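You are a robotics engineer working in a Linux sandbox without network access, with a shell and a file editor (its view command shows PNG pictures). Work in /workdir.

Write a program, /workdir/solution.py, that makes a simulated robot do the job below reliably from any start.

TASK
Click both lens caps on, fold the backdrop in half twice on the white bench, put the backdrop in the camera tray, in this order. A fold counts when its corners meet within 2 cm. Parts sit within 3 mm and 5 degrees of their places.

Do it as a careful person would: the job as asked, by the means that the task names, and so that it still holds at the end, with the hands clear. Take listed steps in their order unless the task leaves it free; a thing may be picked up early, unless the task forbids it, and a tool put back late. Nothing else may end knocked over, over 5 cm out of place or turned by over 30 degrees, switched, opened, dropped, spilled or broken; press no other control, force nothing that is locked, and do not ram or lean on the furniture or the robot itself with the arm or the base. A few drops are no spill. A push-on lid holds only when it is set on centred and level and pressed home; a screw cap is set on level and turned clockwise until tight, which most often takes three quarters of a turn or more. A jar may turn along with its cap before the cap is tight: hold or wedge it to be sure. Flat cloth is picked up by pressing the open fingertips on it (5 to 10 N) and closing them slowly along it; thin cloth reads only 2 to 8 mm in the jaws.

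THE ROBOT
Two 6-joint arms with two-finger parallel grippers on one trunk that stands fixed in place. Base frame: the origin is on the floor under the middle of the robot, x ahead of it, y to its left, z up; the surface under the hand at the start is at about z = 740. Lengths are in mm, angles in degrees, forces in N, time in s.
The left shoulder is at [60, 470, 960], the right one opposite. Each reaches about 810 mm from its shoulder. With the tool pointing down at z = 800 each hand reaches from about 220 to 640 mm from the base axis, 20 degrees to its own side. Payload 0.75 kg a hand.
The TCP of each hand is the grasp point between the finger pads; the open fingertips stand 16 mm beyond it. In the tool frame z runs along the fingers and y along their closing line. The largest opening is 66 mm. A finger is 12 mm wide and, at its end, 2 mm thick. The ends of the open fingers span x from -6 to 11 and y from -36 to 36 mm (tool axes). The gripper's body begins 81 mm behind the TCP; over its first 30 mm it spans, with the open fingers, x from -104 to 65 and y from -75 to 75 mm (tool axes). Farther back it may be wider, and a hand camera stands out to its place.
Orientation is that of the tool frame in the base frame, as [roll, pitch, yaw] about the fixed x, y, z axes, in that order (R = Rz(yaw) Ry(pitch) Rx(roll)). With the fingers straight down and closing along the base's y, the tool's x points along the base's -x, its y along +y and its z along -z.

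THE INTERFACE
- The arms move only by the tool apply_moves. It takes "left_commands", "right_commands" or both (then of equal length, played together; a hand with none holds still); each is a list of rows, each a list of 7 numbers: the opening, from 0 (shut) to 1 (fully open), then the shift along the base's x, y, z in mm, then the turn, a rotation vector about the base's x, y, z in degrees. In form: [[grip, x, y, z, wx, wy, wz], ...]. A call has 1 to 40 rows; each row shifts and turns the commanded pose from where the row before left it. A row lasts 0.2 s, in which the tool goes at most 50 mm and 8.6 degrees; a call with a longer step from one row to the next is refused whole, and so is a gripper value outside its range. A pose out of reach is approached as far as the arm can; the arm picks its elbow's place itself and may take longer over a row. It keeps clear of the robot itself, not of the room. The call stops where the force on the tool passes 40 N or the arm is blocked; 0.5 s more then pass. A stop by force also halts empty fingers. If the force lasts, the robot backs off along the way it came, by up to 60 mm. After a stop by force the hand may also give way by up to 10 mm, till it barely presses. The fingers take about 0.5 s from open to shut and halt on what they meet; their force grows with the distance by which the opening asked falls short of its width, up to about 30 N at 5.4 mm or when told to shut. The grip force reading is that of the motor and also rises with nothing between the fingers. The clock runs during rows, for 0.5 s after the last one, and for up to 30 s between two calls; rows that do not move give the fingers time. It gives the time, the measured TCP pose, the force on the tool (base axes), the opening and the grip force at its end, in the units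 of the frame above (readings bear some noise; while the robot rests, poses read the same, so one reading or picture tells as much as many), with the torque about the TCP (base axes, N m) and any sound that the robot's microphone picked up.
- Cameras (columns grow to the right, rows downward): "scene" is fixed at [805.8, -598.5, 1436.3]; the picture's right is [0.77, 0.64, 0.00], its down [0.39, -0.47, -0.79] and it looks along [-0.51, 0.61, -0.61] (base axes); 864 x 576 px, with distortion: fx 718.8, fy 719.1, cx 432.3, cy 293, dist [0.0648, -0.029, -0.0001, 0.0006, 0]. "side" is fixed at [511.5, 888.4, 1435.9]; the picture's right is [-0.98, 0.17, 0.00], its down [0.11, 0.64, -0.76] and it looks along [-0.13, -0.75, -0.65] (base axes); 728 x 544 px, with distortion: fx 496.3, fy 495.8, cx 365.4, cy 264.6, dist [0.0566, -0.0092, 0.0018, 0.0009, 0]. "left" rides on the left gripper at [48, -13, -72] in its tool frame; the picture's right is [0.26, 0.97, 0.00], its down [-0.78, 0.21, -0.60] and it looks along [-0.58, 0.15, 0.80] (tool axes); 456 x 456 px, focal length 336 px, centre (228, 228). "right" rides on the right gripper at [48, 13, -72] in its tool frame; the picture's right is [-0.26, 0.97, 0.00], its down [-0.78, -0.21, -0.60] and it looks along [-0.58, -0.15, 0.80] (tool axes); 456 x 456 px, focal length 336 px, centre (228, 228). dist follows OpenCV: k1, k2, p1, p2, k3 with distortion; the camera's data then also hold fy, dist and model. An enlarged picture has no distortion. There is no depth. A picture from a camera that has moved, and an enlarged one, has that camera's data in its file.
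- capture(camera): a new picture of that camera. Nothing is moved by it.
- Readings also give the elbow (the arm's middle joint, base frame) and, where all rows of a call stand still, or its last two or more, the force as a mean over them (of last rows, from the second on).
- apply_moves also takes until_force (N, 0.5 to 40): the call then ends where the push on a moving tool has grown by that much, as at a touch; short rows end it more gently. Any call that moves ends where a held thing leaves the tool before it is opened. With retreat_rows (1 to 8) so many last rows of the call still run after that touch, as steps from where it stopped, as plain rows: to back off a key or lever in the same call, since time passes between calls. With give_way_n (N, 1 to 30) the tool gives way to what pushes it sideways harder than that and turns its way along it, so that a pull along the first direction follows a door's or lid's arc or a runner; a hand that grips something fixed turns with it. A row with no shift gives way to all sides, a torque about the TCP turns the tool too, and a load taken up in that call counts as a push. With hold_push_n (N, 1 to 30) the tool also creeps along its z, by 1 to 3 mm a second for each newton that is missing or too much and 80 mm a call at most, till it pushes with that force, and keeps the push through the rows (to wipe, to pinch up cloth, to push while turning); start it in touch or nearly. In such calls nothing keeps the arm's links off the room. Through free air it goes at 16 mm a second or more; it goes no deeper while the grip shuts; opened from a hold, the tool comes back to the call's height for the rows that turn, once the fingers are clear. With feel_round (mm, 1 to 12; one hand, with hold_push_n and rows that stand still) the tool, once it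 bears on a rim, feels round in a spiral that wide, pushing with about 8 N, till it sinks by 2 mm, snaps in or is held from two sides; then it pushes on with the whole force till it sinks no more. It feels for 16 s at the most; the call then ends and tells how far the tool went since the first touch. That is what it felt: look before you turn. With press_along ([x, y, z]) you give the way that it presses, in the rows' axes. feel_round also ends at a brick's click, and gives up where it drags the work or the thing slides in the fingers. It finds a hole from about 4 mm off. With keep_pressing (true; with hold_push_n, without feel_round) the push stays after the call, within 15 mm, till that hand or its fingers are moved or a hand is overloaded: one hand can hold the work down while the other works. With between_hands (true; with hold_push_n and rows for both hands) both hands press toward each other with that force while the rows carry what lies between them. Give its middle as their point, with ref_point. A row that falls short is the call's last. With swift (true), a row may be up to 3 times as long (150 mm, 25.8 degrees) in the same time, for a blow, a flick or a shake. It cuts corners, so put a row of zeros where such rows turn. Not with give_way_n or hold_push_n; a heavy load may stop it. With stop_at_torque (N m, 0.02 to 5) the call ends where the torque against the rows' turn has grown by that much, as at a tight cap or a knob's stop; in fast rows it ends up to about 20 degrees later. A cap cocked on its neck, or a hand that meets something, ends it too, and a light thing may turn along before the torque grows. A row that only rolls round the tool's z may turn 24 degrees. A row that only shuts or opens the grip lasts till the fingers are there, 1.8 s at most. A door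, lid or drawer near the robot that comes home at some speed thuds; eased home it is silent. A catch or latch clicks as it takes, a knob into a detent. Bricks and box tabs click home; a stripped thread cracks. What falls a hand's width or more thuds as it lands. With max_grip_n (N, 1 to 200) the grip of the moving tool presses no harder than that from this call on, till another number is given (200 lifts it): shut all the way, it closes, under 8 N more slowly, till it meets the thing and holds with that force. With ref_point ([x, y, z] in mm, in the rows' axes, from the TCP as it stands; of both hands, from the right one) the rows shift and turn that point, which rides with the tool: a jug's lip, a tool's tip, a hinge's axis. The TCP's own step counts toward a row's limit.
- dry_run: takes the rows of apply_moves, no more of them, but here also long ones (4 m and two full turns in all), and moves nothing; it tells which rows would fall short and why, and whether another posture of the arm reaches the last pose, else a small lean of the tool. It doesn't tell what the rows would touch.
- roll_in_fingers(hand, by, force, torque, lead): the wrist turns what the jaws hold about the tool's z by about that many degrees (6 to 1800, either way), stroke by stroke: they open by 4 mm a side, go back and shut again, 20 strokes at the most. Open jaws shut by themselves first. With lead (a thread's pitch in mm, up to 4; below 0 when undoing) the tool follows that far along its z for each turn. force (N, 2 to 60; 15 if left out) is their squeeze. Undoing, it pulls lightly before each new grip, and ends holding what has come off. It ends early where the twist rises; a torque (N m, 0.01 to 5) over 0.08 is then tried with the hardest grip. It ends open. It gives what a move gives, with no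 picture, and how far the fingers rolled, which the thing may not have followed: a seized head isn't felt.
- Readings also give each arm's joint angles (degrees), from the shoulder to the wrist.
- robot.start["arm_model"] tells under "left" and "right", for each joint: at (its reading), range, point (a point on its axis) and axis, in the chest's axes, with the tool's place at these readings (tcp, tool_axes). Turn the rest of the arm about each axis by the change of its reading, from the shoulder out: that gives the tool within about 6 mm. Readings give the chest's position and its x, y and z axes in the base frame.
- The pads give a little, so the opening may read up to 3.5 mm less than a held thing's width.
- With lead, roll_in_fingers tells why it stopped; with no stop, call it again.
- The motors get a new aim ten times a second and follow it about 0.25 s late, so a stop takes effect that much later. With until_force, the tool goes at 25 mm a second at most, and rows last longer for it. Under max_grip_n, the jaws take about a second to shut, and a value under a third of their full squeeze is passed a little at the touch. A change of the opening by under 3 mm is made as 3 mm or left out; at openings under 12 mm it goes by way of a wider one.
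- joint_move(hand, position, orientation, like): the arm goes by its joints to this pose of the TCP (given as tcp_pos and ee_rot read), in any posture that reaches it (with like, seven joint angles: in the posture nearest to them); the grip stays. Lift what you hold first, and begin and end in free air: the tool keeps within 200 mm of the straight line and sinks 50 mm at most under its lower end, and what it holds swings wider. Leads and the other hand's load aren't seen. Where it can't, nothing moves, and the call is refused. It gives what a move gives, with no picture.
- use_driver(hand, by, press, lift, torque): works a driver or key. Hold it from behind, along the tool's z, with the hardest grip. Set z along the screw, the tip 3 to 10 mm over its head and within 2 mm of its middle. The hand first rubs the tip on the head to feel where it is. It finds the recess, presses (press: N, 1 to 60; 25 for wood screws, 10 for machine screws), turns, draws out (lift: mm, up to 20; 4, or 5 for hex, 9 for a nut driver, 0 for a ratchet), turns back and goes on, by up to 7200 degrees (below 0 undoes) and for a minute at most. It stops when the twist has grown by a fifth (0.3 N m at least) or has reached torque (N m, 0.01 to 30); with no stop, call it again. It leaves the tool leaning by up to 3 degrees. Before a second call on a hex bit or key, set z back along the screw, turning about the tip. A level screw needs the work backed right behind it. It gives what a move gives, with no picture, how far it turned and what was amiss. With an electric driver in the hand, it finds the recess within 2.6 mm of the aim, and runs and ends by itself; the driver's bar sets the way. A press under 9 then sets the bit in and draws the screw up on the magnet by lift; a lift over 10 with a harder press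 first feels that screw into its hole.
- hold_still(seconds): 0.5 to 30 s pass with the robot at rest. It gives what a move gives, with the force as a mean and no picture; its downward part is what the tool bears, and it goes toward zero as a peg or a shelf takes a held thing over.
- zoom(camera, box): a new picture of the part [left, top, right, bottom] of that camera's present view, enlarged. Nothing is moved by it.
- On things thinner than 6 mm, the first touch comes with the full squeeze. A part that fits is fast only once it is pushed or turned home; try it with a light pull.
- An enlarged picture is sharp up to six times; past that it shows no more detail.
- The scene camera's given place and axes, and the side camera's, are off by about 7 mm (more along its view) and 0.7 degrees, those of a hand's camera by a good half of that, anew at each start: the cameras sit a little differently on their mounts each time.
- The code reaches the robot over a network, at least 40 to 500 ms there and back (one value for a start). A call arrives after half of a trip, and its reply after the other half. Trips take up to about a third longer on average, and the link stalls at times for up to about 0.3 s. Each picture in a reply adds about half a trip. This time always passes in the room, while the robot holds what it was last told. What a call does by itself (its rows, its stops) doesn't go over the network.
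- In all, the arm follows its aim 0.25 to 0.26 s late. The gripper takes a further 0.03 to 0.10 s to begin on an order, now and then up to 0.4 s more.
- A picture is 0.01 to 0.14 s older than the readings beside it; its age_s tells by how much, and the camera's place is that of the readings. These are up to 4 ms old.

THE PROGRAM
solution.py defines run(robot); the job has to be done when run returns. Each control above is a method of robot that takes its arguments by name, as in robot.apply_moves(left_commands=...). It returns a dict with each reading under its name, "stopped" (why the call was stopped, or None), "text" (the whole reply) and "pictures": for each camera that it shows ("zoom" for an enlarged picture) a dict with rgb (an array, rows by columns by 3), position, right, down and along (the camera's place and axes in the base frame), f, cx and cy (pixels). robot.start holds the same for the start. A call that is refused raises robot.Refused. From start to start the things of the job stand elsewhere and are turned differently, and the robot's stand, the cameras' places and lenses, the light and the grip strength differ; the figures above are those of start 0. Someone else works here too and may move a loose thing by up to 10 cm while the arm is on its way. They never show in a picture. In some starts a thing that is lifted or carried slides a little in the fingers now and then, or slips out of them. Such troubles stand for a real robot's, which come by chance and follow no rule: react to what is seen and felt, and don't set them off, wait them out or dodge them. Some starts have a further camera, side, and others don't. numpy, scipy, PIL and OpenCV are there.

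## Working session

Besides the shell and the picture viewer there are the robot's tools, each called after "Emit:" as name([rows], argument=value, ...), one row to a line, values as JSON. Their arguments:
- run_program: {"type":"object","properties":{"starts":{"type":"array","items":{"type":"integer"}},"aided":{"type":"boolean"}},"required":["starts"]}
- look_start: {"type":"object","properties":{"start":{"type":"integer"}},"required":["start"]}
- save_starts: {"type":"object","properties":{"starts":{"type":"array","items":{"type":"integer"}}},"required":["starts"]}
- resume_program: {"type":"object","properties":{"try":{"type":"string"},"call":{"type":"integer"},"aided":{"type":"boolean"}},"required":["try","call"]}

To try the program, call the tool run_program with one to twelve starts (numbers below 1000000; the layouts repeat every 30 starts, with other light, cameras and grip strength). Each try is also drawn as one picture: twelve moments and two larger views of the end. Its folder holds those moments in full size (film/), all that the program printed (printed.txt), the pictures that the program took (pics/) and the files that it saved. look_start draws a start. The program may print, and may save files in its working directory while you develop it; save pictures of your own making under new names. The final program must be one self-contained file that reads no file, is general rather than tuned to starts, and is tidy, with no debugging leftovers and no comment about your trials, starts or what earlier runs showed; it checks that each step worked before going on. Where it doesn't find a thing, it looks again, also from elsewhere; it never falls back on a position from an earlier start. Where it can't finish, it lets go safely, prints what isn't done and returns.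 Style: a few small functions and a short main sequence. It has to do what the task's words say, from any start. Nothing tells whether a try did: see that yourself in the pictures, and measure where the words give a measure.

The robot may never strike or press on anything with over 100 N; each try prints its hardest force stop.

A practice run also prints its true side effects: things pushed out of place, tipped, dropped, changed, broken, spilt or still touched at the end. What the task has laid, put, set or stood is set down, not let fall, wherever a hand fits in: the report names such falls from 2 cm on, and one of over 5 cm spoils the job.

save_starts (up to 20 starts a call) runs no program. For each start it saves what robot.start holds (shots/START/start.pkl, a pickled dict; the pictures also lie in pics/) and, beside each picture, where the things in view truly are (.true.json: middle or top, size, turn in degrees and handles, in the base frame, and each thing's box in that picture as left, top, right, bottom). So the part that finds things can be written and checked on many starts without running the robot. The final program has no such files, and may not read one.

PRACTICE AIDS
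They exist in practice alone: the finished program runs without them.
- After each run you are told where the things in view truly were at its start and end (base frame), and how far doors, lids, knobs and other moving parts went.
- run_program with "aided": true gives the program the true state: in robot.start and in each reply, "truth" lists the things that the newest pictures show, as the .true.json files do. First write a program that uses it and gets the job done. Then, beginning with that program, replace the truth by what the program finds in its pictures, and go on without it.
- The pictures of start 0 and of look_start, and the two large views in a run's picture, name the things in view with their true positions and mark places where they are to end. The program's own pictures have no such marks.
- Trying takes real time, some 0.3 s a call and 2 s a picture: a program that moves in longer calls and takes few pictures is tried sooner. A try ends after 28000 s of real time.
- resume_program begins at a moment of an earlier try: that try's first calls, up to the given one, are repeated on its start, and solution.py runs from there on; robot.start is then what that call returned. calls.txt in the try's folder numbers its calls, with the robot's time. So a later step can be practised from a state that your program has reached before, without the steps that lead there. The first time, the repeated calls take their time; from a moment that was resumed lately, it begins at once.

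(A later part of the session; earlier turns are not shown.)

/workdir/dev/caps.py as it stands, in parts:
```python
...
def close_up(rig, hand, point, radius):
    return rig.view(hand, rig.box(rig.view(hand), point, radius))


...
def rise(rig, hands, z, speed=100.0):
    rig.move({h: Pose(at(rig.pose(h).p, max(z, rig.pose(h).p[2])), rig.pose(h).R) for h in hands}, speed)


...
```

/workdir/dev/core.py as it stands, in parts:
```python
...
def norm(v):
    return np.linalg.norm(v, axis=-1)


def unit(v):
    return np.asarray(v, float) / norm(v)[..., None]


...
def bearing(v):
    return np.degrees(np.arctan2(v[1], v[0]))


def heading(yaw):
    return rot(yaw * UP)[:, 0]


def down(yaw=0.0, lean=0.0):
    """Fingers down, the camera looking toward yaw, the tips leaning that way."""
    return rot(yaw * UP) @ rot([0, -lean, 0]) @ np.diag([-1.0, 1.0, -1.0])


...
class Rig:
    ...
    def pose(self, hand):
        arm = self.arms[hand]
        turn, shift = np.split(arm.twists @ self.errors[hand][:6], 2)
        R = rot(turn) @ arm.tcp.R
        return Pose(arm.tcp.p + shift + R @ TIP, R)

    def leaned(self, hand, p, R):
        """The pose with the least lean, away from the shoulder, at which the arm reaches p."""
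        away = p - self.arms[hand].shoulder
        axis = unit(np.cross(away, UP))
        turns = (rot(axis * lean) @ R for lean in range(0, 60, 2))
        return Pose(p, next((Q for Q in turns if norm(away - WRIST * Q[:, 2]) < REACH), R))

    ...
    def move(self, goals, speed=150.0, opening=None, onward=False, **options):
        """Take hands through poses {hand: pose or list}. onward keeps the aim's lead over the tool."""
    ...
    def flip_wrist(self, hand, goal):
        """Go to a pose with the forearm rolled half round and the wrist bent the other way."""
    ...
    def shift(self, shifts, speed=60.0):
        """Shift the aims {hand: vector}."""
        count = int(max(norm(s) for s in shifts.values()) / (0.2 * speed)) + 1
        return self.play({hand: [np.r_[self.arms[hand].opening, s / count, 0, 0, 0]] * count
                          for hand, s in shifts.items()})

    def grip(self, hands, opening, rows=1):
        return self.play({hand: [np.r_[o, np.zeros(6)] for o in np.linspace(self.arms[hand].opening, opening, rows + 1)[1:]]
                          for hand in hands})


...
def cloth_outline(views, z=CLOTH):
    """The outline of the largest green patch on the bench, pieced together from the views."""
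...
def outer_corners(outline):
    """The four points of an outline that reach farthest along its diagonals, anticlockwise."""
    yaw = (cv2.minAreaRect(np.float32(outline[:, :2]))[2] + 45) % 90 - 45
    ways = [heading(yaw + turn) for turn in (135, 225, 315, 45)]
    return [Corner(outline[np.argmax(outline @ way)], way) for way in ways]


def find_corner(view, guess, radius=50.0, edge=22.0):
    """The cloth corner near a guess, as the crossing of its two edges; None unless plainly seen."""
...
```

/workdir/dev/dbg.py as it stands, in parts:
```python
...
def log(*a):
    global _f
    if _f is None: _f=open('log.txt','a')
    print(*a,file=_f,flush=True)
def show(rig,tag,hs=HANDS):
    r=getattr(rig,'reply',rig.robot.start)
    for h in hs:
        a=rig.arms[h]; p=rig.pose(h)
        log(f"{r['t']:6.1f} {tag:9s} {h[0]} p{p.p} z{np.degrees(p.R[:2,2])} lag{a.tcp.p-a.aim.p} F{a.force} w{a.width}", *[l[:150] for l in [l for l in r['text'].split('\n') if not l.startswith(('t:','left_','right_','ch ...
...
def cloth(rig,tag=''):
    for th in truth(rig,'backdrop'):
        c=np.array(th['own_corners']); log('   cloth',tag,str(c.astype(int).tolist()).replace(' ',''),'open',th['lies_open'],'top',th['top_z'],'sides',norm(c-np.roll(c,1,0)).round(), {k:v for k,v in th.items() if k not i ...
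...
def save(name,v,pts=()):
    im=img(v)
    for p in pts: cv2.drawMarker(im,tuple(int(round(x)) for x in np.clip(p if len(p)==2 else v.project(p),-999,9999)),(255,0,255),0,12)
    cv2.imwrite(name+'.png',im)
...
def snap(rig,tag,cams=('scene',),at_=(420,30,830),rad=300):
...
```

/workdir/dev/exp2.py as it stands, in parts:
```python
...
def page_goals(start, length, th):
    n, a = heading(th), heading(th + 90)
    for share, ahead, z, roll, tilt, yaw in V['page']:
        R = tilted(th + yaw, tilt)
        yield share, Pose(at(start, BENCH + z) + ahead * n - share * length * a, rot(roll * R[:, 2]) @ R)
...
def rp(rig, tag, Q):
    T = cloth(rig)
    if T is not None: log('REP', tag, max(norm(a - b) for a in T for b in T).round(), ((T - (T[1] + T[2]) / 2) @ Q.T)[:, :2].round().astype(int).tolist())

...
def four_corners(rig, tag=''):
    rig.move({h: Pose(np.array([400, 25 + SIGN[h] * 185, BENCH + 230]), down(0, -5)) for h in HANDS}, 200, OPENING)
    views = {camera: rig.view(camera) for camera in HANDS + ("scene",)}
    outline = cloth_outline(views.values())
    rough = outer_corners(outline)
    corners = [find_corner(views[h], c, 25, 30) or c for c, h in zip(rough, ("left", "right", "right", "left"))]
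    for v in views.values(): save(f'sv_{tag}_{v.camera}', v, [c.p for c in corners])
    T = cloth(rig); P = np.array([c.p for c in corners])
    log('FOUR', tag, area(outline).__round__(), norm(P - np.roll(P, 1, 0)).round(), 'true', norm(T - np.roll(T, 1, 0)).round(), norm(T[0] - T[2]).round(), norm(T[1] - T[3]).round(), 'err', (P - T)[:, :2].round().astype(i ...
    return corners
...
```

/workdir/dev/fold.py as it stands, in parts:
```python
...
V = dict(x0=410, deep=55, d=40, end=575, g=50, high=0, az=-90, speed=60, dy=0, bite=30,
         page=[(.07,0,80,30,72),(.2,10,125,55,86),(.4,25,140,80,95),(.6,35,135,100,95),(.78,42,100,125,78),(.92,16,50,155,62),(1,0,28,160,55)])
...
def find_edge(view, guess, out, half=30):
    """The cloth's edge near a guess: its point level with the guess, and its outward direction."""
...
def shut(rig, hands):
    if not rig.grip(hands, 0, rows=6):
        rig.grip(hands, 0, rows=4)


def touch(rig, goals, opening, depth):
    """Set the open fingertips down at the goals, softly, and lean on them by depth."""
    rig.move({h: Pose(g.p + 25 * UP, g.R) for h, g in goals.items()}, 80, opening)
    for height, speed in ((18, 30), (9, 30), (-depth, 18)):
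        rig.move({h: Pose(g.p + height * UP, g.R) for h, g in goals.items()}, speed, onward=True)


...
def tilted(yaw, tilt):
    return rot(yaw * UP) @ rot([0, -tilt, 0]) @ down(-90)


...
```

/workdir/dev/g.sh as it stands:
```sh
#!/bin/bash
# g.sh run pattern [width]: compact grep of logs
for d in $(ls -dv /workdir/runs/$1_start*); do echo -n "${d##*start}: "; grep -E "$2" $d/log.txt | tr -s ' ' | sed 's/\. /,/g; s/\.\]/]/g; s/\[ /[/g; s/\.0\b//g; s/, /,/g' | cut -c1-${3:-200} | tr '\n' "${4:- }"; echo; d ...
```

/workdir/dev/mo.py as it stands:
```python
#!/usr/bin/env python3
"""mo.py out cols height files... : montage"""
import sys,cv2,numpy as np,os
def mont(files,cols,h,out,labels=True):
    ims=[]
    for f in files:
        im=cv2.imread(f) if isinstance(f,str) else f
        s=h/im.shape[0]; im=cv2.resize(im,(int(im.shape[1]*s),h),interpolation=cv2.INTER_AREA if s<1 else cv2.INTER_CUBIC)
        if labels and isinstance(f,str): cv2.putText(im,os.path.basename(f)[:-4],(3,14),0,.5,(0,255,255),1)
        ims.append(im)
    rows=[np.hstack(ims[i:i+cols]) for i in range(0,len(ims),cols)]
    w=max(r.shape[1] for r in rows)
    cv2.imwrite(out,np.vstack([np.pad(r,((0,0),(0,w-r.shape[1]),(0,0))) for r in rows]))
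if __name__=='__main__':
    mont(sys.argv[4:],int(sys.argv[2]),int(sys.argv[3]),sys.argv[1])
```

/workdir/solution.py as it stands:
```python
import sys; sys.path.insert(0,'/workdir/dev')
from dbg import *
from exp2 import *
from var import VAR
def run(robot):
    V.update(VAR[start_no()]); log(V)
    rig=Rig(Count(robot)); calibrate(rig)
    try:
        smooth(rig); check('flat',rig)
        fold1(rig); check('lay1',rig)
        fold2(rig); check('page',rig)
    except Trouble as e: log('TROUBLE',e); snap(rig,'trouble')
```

```bash
cd /workdir; dev/g.sh 034 '^FOUR f|^PAIR (lay0|deep)|^REP|RETRY|TROUBLE' 150; python3 dev/mo.py /tmp/m.png 6 300 $(for s in 2 7 10 13 17 20 4 18 32 37 40 43; do ls runs/034_start$s/s*_end_sc.png; done)
```

```text
2: FOUR f 129378 [328,390,329,402] true [331,393,330,400] 513 520 err [[11,2],[10,5],[9,2],[7,4]] [0,0,1,1] PAIR lay0 [-0.7 7,-2,] [-0.4 4,-2,] [2.4,2.4] REP page 16 [[-3,-7],[1,3],[-1,-3],[7,5]] REP folded 14 [[-3,-7],[1,3],[-1,-3],[7,3]] 
4: FOUR f 125744 [329,383,331,400] true [331,385,330,399] 531 494 err [[3,0],[2,2],[2,1],[1,2]] [0,0,1,1] PAIR lay0 [-3.2 11.7 -2,] [-0.1 10,-1,] [2.5,2.5] REP page 39 [[6,12],[3,7],[-3,-7],[16,28]] REP folded 40 [[9,11],[4,7],[-4,-7],[20,26]] 
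7: FOUR f 120886 [327,375,328,397] true [328,383,328,397] 500 519 err [[0,-2],[2,6],[2,6],[-1,6]] [0,0,1,1] PAIR lay0 [-2.6 5.8 -2,] [-0.5 5,-2,] [2.5,2.5] REP page 31 [[8,5],[1,3],[-1,-3],[19,19]] REP folded 30 [[10,3],[2,3],[-2,-3],[24,13]] 
10: FOUR f 115790 [320,370,325,393] true [327,376,327,395] 491 519 err [[5,0],[3,6],[1,4],[-2,2]] [0,0,1,1] PAIR lay0 [-2.4 3.8 -2,] [-0.5 5,-2,] [2.3,2.5] REP page 30 [[9,13],[1,3],[-1,-3],[17,20]] REP folded 29 [[13,13],[1,3],[-1,-3],[20,16]] 
13: FOUR f 124616 [333,357,329,390] true [334,393,332,389] 516 512 err [[11,-34],[11,2],[8,2],[8,3]] [0,0,1,1] PAIR lay0 [-6,9.4 -2,] [-20.5 32,-1,] [2.2,2.2] REP page 33 [[-12,-1],[-6,15],[6,-15],[5,11]] REP folded 33 [[-11,0],[-4,16],[4,-16],[6,10]] 
17: FOUR f 129270 [330,395,332,396] true [332,399,335,393] 521 515 err [[-3,-2],[0,2],[-3,2],[-5,5]] [0,0,1,1] PAIR lay0 [-4.1 10.6 -2,] [-1.6 5.9 -2,] [2.3,2.3] REP page 42 [[16,16],[1,4],[-1,-4],[26,27]] REP folded 42 [[20,12],[2,4],[-2,-4],[32,22]] 
18: FOUR f 123518 [326,377,326,399] true [330,385,329,399] 531 492 err [[5,-4],[3,4],[-1,1],[1,0]] [0,0,1,1] PAIR lay0 [-1,9.9 -2,] [0.9 10.2 1,] [2.3,2.3] REP page 48 [[14,17],[2,6],[-2,-6],[27,33]] REP folded 49 [[18,14],[3,5],[-3,-5],[34,27]] 
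20: FOUR f 123144 [327,395,328,392] true [331,398,335,393] 519 515 err [[10,-7],[10,-4],[3,-5],[6,-6]] [0,0,1,1] PAIR lay0 [-5.9 8.4 -2,] [-0.6 6,-1,] [2.4,2.4] REP page 36 [[9,10],[0,4],[0,-4],[25,22]] REP folded 37 [[12,7],[1,4],[-1,-4],[30,16]] 
32: FOUR f 114512 [326,377,327,399] true [330,383,328,397] 533 487 err [[11,2],[11,8],[9,4],[7,6]] [0,0,1,1] PAIR lay0 [-2.5 13.8 -2,] [1.8 11.3 0,] [2.5,2.5] REP page 26 [[7,-5],[2,7],[-2,-7],[16,11]] REP folded 26 [[7,-6],[3,7],[-3,-7],[18,9]] 
37: FOUR f 132331 [330,387,338,398] true [332,396,336,395] 520 515 err [[3,2],[1,11],[3,5],[1,8]] [0,0,1,1] PAIR lay0 [-2.9 8.7 -2,] [0.2 8.1 -1,] [2.5,2.5] REP page 25 [[10,3],[1,4],[-1,-4],[18,11]] REP folded 26 [[12,1],[2,4],[-2,-4],[21,8]] 
40: FOUR f 123730 [331,389,330,393] true [333,396,335,393] 517 517 err [[2,-4],[7,3],[2,4],[0,4]] [0,0,1,1] PAIR lay0 [-4.6 5.5 -2,] [-2.4 3.8 -2,] [2.5,2.5] REP page 33 [[6,14],[0,2],[0,-2],[23,22]] REP folded 33 [[9,14],[0,3],[0,-3],[26,19]] 
43: FOUR f 124370 [331,391,330,395] true [332,395,333,395] 516 517 err [[9,-3],[9,1],[6,-1],[8,-1]] [0,0,1,1] PAIR lay0 [-3.4 3.7 -2,] [-3.3 2.7 -2,] [2.2,2.2] REP page 25 [[2,5],[1,4],[-1,-4],[19,12]] REP folded 25 [[4,5],[1,3],[-1,-3],[22,7]] 
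```

View /tmp/m.png

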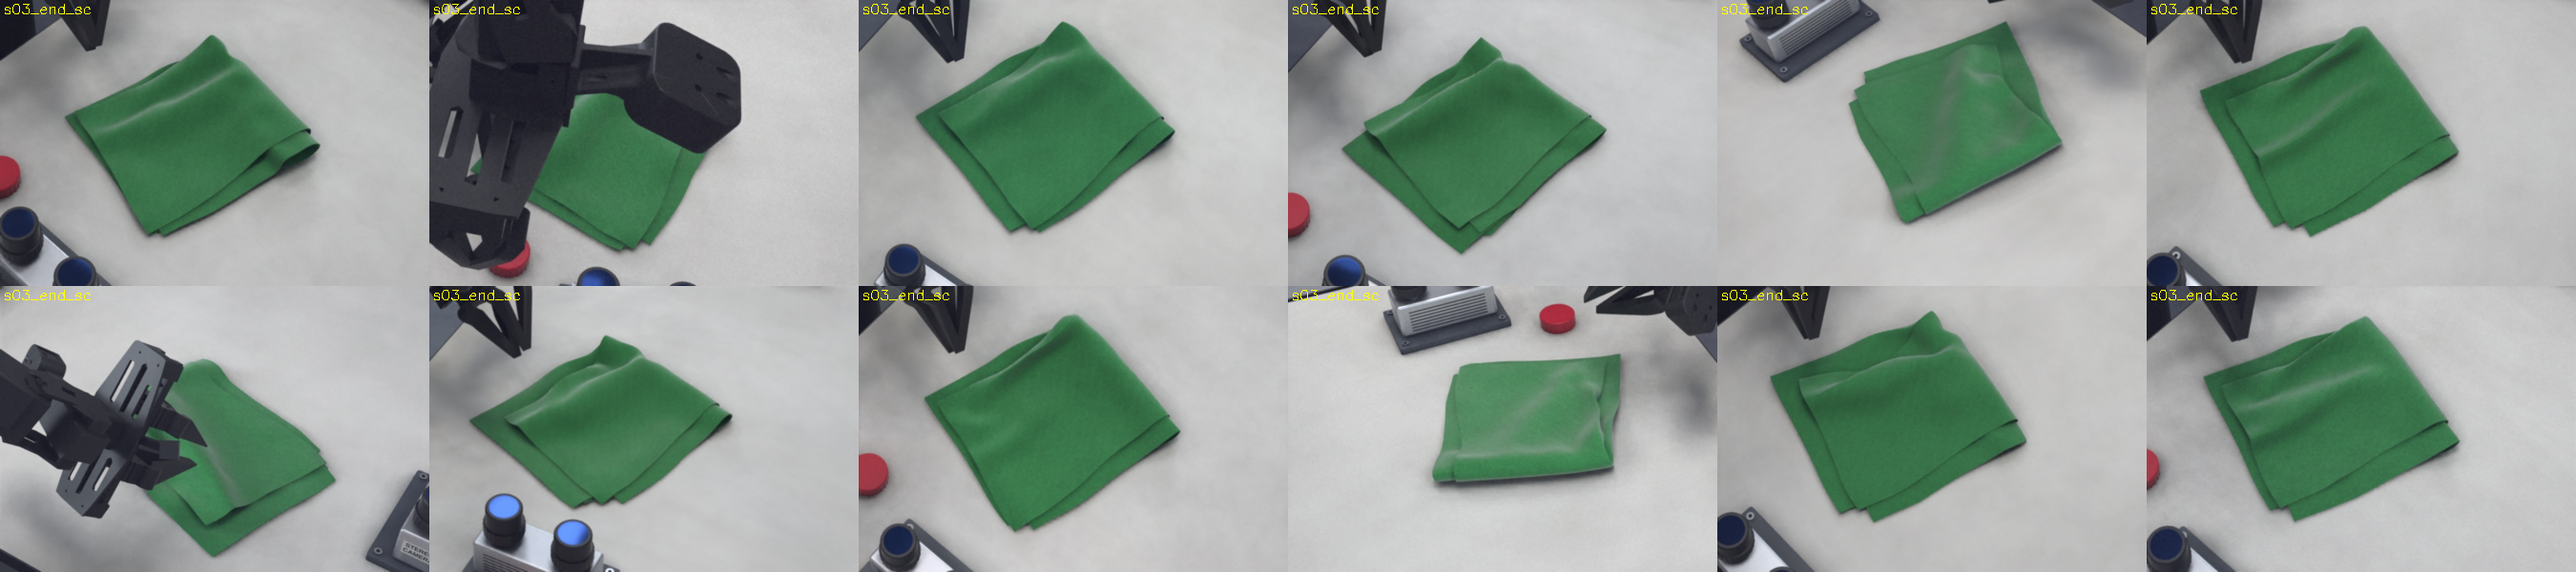

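```bash
cd /workdir
python3 - <<'E'
import re,numpy as np
for s in [2,4,37,7,17,18,40,10,20,32,43]:
    L=[l for l in open(f'/workdir/runs/034_start{s}/log.txt') if l.startswith('PG')]
    A=np.array([[float(x) for x in re.findall(r'-?\d+\.?\d*',l)] for l in L]).reshape(-1,3,3)
    print(s,' '.join(f'{int(a[2,0]-a[1,0])},{int(a[2,1]-a[1,1])}|{int(np.linalg.norm(a[1]-a[0]))},{int(np.linalg.norm(a[2]-a[0]))}' for a in A),' hand',A[-1,0],'c0',A[-1,1,:2])
E
python3 dev/mo.py /tmp/m.png 4 400 runs/034_start37/s0*.png runs/034_start37/film/09*; ls runs/034_start37/film
```

```text
2 -2,-6|131,125 -5,-8|139,131 7,14|115,123 8,18|119,129 13,11|122,135 9,11|132,140 10,12|134,142  hand [   2. -174.   22.] c0 [ 131. -208.]
4 1,-11|139,134 -5,-12|145,135 -5,12|125,129 0,21|122,129 6,21|129,138 11,18|137,147 10,16|141,149  hand [  -0. -166.   14.] c0 [ 138. -197.]
37 -1,-8|138,132 -5,-8|140,132 -2,5|125,127 1,8|123,126 4,11|131,137 8,10|138,145 8,8|140,146  hand [   3. -174.   14.] c0 [ 139. -208.]
7 0,-5|133,130 -6,-11|140,127 -3,6|122,125 3,14|119,128 12,18|128,141 11,15|136,146 11,15|140,148  hand [   3. -173.   12.] c0 [ 139. -208.]
17 1,-10|138,133 -7,-12|145,131 -5,9|129,133 1,14|126,134 8,18|136,147 11,14|141,151 11,12|144,153  hand [   2. -170.   15.] c0 [ 143. -198.]
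18 -2,-10|133,125 -8,-14|143,127 -9,10|124,127 -4,18|123,129 11,24|129,144 12,18|138,149 14,15|138,150  hand [   1. -169.   13.] c0 [ 136. -198.]
40 2,-5|126,124 -4,-8|137,127 0,5|121,125 4,12|115,124 14,15|120,137 17,9|127,144 16,8|130,145  hand [   3. -169.   15.] c0 [ 131. -195.]
10 -2,-5|148,142 -1,-6|143,139 5,3|124,131 6,5|123,128 6,8|130,137 8,7|136,143 8,7|139,146  hand [   3. -166.   13.] c0 [ 140. -190.]
20 4,-8|142,139 -2,-7|146,142 12,7|112,132 15,21|117,133 13,19|125,140 16,15|128,144 16,12|130,145  hand [   7. -166.   15.] c0 [ 135. -190.]
32 -1,-13|143,135 -10,-3|137,133 14,13|114,127 12,20|117,128 8,21|127,136 9,18|132,139 9,16|135,141  hand [   7. -172.   16.] c0 [ 137. -209.]
43 -1,-4|145,141 0,-4|142,140 13,5|109,131 16,15|115,128 16,13|123,139 18,8|126,143 16,7|130,145  hand [   1. -169.   13.] c0 [ 128. -199.]
00_0s.png
01_12s.png
02_19s.png
03_29s.png
04_41s.png
05_52s.png
06_58s.png
07_74s.png
08_86s.png
09_98s.png
10_104s.png
11_113s.png
```

View /tmp/m.png

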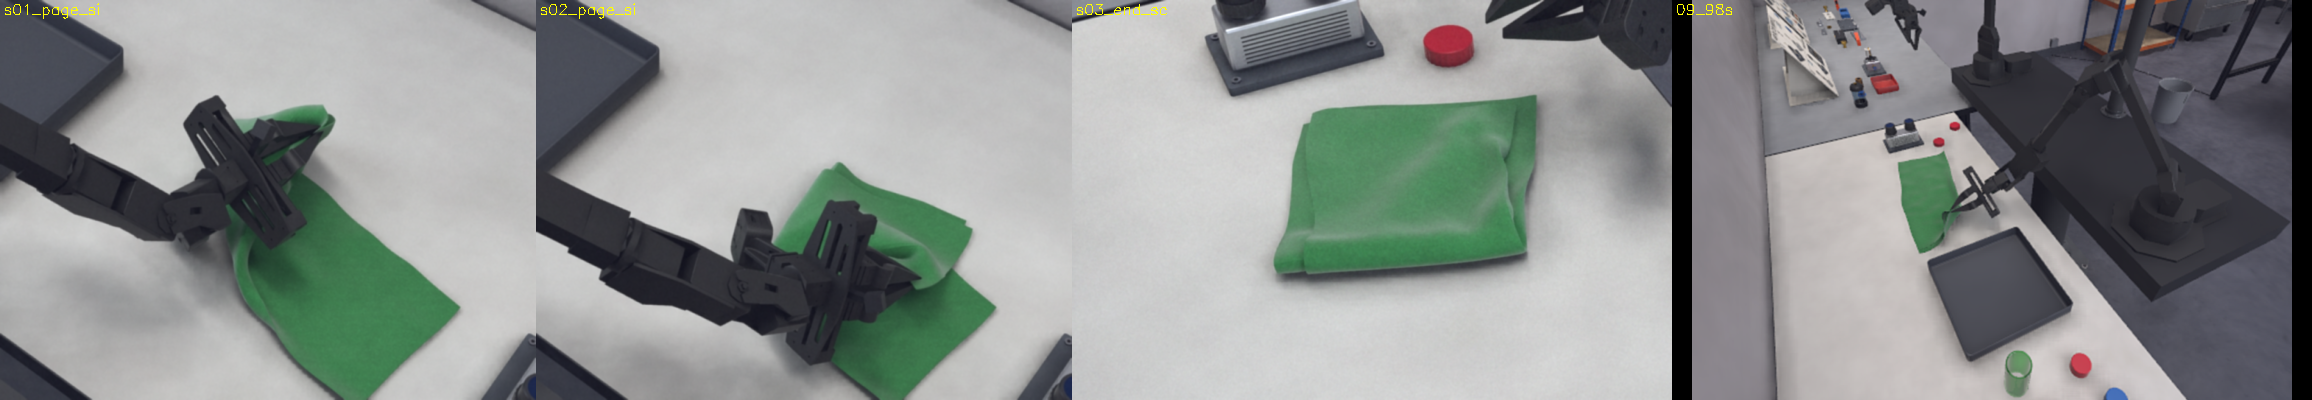

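```bash
cd /workdir && python3 dev/mo.py /tmp/m.png 4 380 runs/034_start13/sv_f_left.png runs/034_start13/sv_f_right.png runs/034_start13/sv_f_scene.png runs/034_start10/sv_f_scene.png; python3 - <<'E'
import re,numpy as np
for s in [2,4,37,7,17,18,40,10,20,32,43]:
    L=[l for l in open(f'/workdir/runs/034_start{s}/log.txt') if l.startswith('PG')]
    A=np.array([[float(x) for x in re.findall(r'-?\d+\.?\d*',l)] for l in L]).reshape(-1,3,3)
    print(s,*[ (A[k]-A[k-1])[:,:2].astype(int).tolist() for k in (-2,-1)], A[-3:,0,2])
E
```

```text
2 [[-53, -30], [-34, -53], [-38, -53]] [[-24, -11], [-23, -27], [-22, -26]] [58. 33. 22.]
4 [[-57, -27], [-37, -59], [-32, -62]] [[-24, -7], [-20, -22], [-21, -24]] [60. 27. 14.]
37 [[-57, -29], [-42, -59], [-38, -60]] [[-25, -9], [-24, -23], [-24, -25]] [57. 25. 14.]
7 [[-60, -27], [-44, -58], [-45, -61]] [[-25, -8], [-23, -23], [-23, -23]] [50. 20. 12.]
17 [[-58, -25], [-44, -57], [-41, -61]] [[-29, -10], [-27, -25], [-27, -27]] [53. 25. 15.]
18 [[-61, -26], [-43, -58], [-42, -64]] [[-27, -11], [-28, -25], [-26, -28]] [51. 21. 13.]
40 [[-65, -28], [-46, -63], [-43, -69]] [[-21, -5], [-19, -18], [-20, -19]] [54. 22. 15.]
10 [[-46, -29], [-32, -52], [-30, -53]] [[-25, 3], [-20, -13], [-20, -13]] [57. 34. 13.]
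20 [[-44, -26], [-32, -45], [-29, -49]] [[-23, 4], [-20, -11], [-20, -14]] [55. 31. 15.]
32 [[-41, -28], [-29, -48], [-28, -51]] [[-24, -2], [-21, -17], [-21, -19]] [56. 32. 16.]
43 [[-44, -26], [-33, -49], [-31, -54]] [[-27, 2], [-22, -16], [-24, -17]] [54. 32. 13.]
```

View /tmp/m.png

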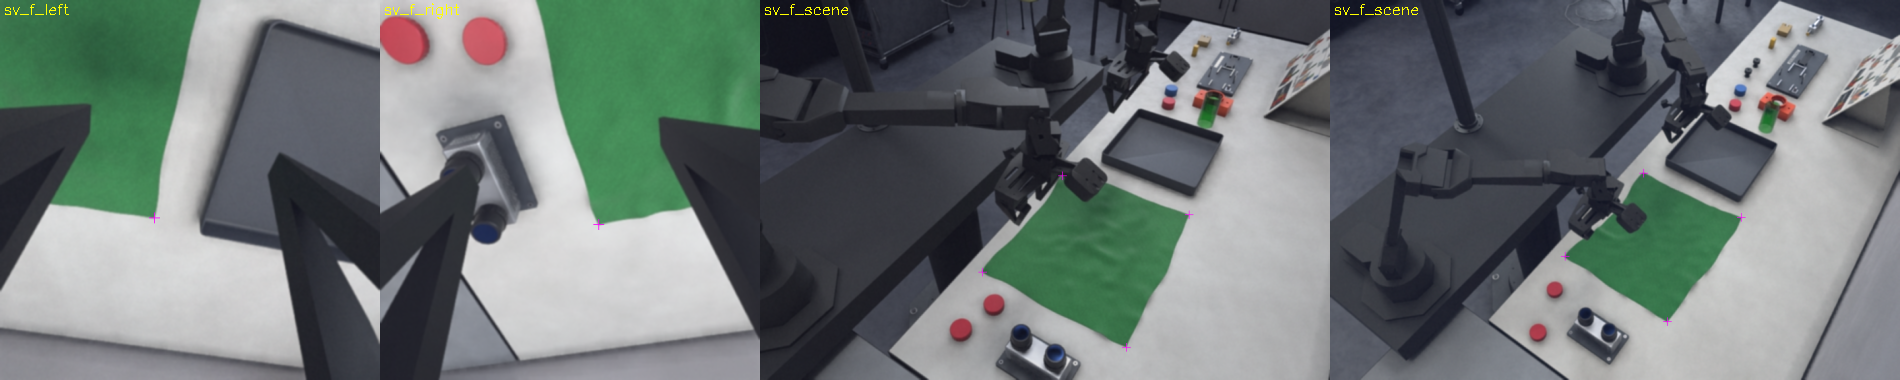

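```bash
cd /workdir/dev && sed -i 's/Pose(np.array(\[400, 25 + SIGN\[h\] \* 185, BENCH + 230\]), down(0, -5))/Pose(np.array([335, 25 + SIGN[h] * 185, BENCH + 230]), down(0, -12))/' exp2.py && cat >> exp2.py <<'E'

def corner_near(rig, guess, tag, radius=40):
    view = close_up(rig, "right", guess.p, 70)
    found = find_corner(view, guess, radius, 18)
    T = cloth(rig); save(tag, view, [(found or guess).p]); log('SEEN', tag, found and found.p, 'guess', guess.p, T[:, :2].round().tolist())
    return found
def fold2(rig):
    start, end = rig.pose("left").p, rig.pose("right").p
    th = bearing(start - end) - 90; n, a = heading(th), heading(th + 90); Q = rot(-th * UP); length = norm(start - end)
    rig.grip(["right"], 30, rows=2)
    rise(rig, ["right"], BENCH + 140)
    guess = Corner(at(end + 150 * n - 12 * a, CLOTH + 1), unit(n - a))
    watch = rig.leaned("right", guess.p + [25, -95, 150], down(100, 5))
    rig.move({"right": watch}, opening=OPENING)
    lower_corner = corner_near(rig, guess, 'lower') or guess
    for share, goal in page_goals(start, length, th):
        rig.move({"left": goal}, speed=V.get('v', 100))
    rp(rig, 'way', Q)
    for k, aim in enumerate(V['aims']):
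        expect = np.array(V['aims'][k - 1] if k else (38, 30))
        upper = corner_near(rig, Corner(lower_corner.p + expect[0] * n + expect[1] * a, unit(n - .7 * a)), f'upper{k}', 25)
        dx, dy = np.array(aim) - (expect if upper is None else ((upper.p - lower_corner.p) @ n, (upper.p - lower_corner.p) @ a))
        p, R = rig.pose("left"); step = dx * n + (dy - .65 * dx) * a; log('STEP', dx.round(1), dy.round(1))
        rig.move({"left": Pose(at(p + step, BENCH + V['z']), R)}, 40, onward=True); show(rig, 'step', ['left']); rp(rig, f'step{k}', Q)
    if V['pull']:
        goal = rig.leaned("right", lower_corner.p - 30 * lower_corner.out + 6 * UP, down())
        rig.move({"right": Pose(goal.p + 90 * UP, goal.R)}, opening=0)
        touch(rig, {"right": goal}, 0, V.get('pd', 2)); show(rig, 'pin', ['right'])
        rig.shift({"left": -V['pull'] * n}, 40); show(rig, 'pulled'); rp(rig, 'pulled', Q)
    rig.grip(["left"], 18, rows=3)
    p, R = rig.pose("left")
    back = p - 45 * R[:, 2]
    rig.move({"left": [Pose(back, R), Pose(back + 80 * UP, R)]}, speed=80)
    rise(rig, ["right"], BENCH + 140)
    rp(rig, 'folded', Q); snap(rig, 'fold', ('scene',), end + 70 * n + 90 * a, 150)

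def stow(rig):
    rig.move({"right": Pose(np.array([460, -200, BENCH + 230]), down(50))}, opening=OPENING)
    rig.flip_wrist("left", Pose(np.array([400, 60, BENCH + 160]), tilted(-5, 55)))
    views = [rig.view(c) for c in HANDS + ("scene",)]
    corners = outer_corners(cloth_outline(views, BENCH + 5))
    along = unit(corners[0].p - corners[1].p)
    guess = Corner(corners[1].p + V['g'] * along, np.cross(UP, along))
    edge = find_edge(views[1], *guess) or guess
    save('packet', views[1], [c.p for c in corners] + [edge.p]); log('packet', [c.p for c in corners], edge, bearing(-guess.out))
    rig.move({"right": Pose(np.array([330, -330, BENCH + 250]), down())})
    yaw, skew = bearing(-guess.out) - 10, -10
    R = tilted(yaw, 55)
    goal = Pose(at(edge.p - 25 * heading(yaw), BENCH) + 24 * R[:, 1] * np.sign(R[2, 1]), R)
    rig.move({"left": Pose(goal.p + 70 * UP, R)}, opening=44)
    touch(rig, {"left": goal}, 44, 2); show(rig, 'down', ['left'])
    rig.shift({"left": (33 + V['bite']) * heading(yaw)}, speed=30); show(rig, 'slid', ['left'])
    shut(rig, ["left"]); show(rig, 'shut', ['left']); rp(rig, 'shut', rot((skew - yaw) * UP))
    x, high, az = 378 + V['g'], V['high'], V['az'] + skew
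    for k, (x, y, z, tilt, yaw) in enumerate([(420, 0, 40, 55, -35), (410, 120, 55 + high / 2, 55, -62), (x, 200, 65 + high, 50, az + 10), (x, 270, 68 + high, 45, az), (x, 340, 62 + high, 45, az),
                                              (x, 400, 50 + high * .6, 45, az), (x, 440, 40, 40, az), (x, 470, 28, 35, az)]):
        rig.move({"left": Pose(np.array([x, y, BENCH + z]), tilted(yaw, tilt))}, V['speed']); show(rig, 'carry', ['left'])
        if k in (2, 5): rp(rig, f'c{k}', rot(90 * UP))
    rig.grip(["left"], 50, rows=3)
    p, R = rig.pose("left").p, tilted(az, 15)
    rig.move({"left": [Pose(p, R), Pose(p + 130 * UP, R)]}, 60, 60); rp(rig, 'end', rot(90 * UP)); snap(rig, 'end', ('scene',), (465, 405, 750), 170)
E
cat > var.py <<'E'
B=dict(th=-6,hold=(455,222),pairs=[(0,2),(3,1)],aims=[(3,0)],z=26,
  page=[(.12,40,60,45,66,0),(.3,110,85,80,78,0),(.5,150,95,110,82,-5),(.72,130,85,140,78,-15),(.89,80,60,160,68,-22),(.97,30,42,165,60,-25)])
VAR={s:dict(B,pull=p,g=g) for s,p,g in zip([2,7,10,13,17,20,4,18,32,37,40,43],[0,0,0,30,30,30,45,45,45,45,45,45],[45,60,75]*4)}
for s in (37,40,43): VAR[s].update(pairs=[(3,2),(0,1),(3,1)],high=40)
E
cd .. && sed -i "s/check('page',rig)/check('page',rig); stow(rig)/" solution.py
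```

```text
(no output)
```

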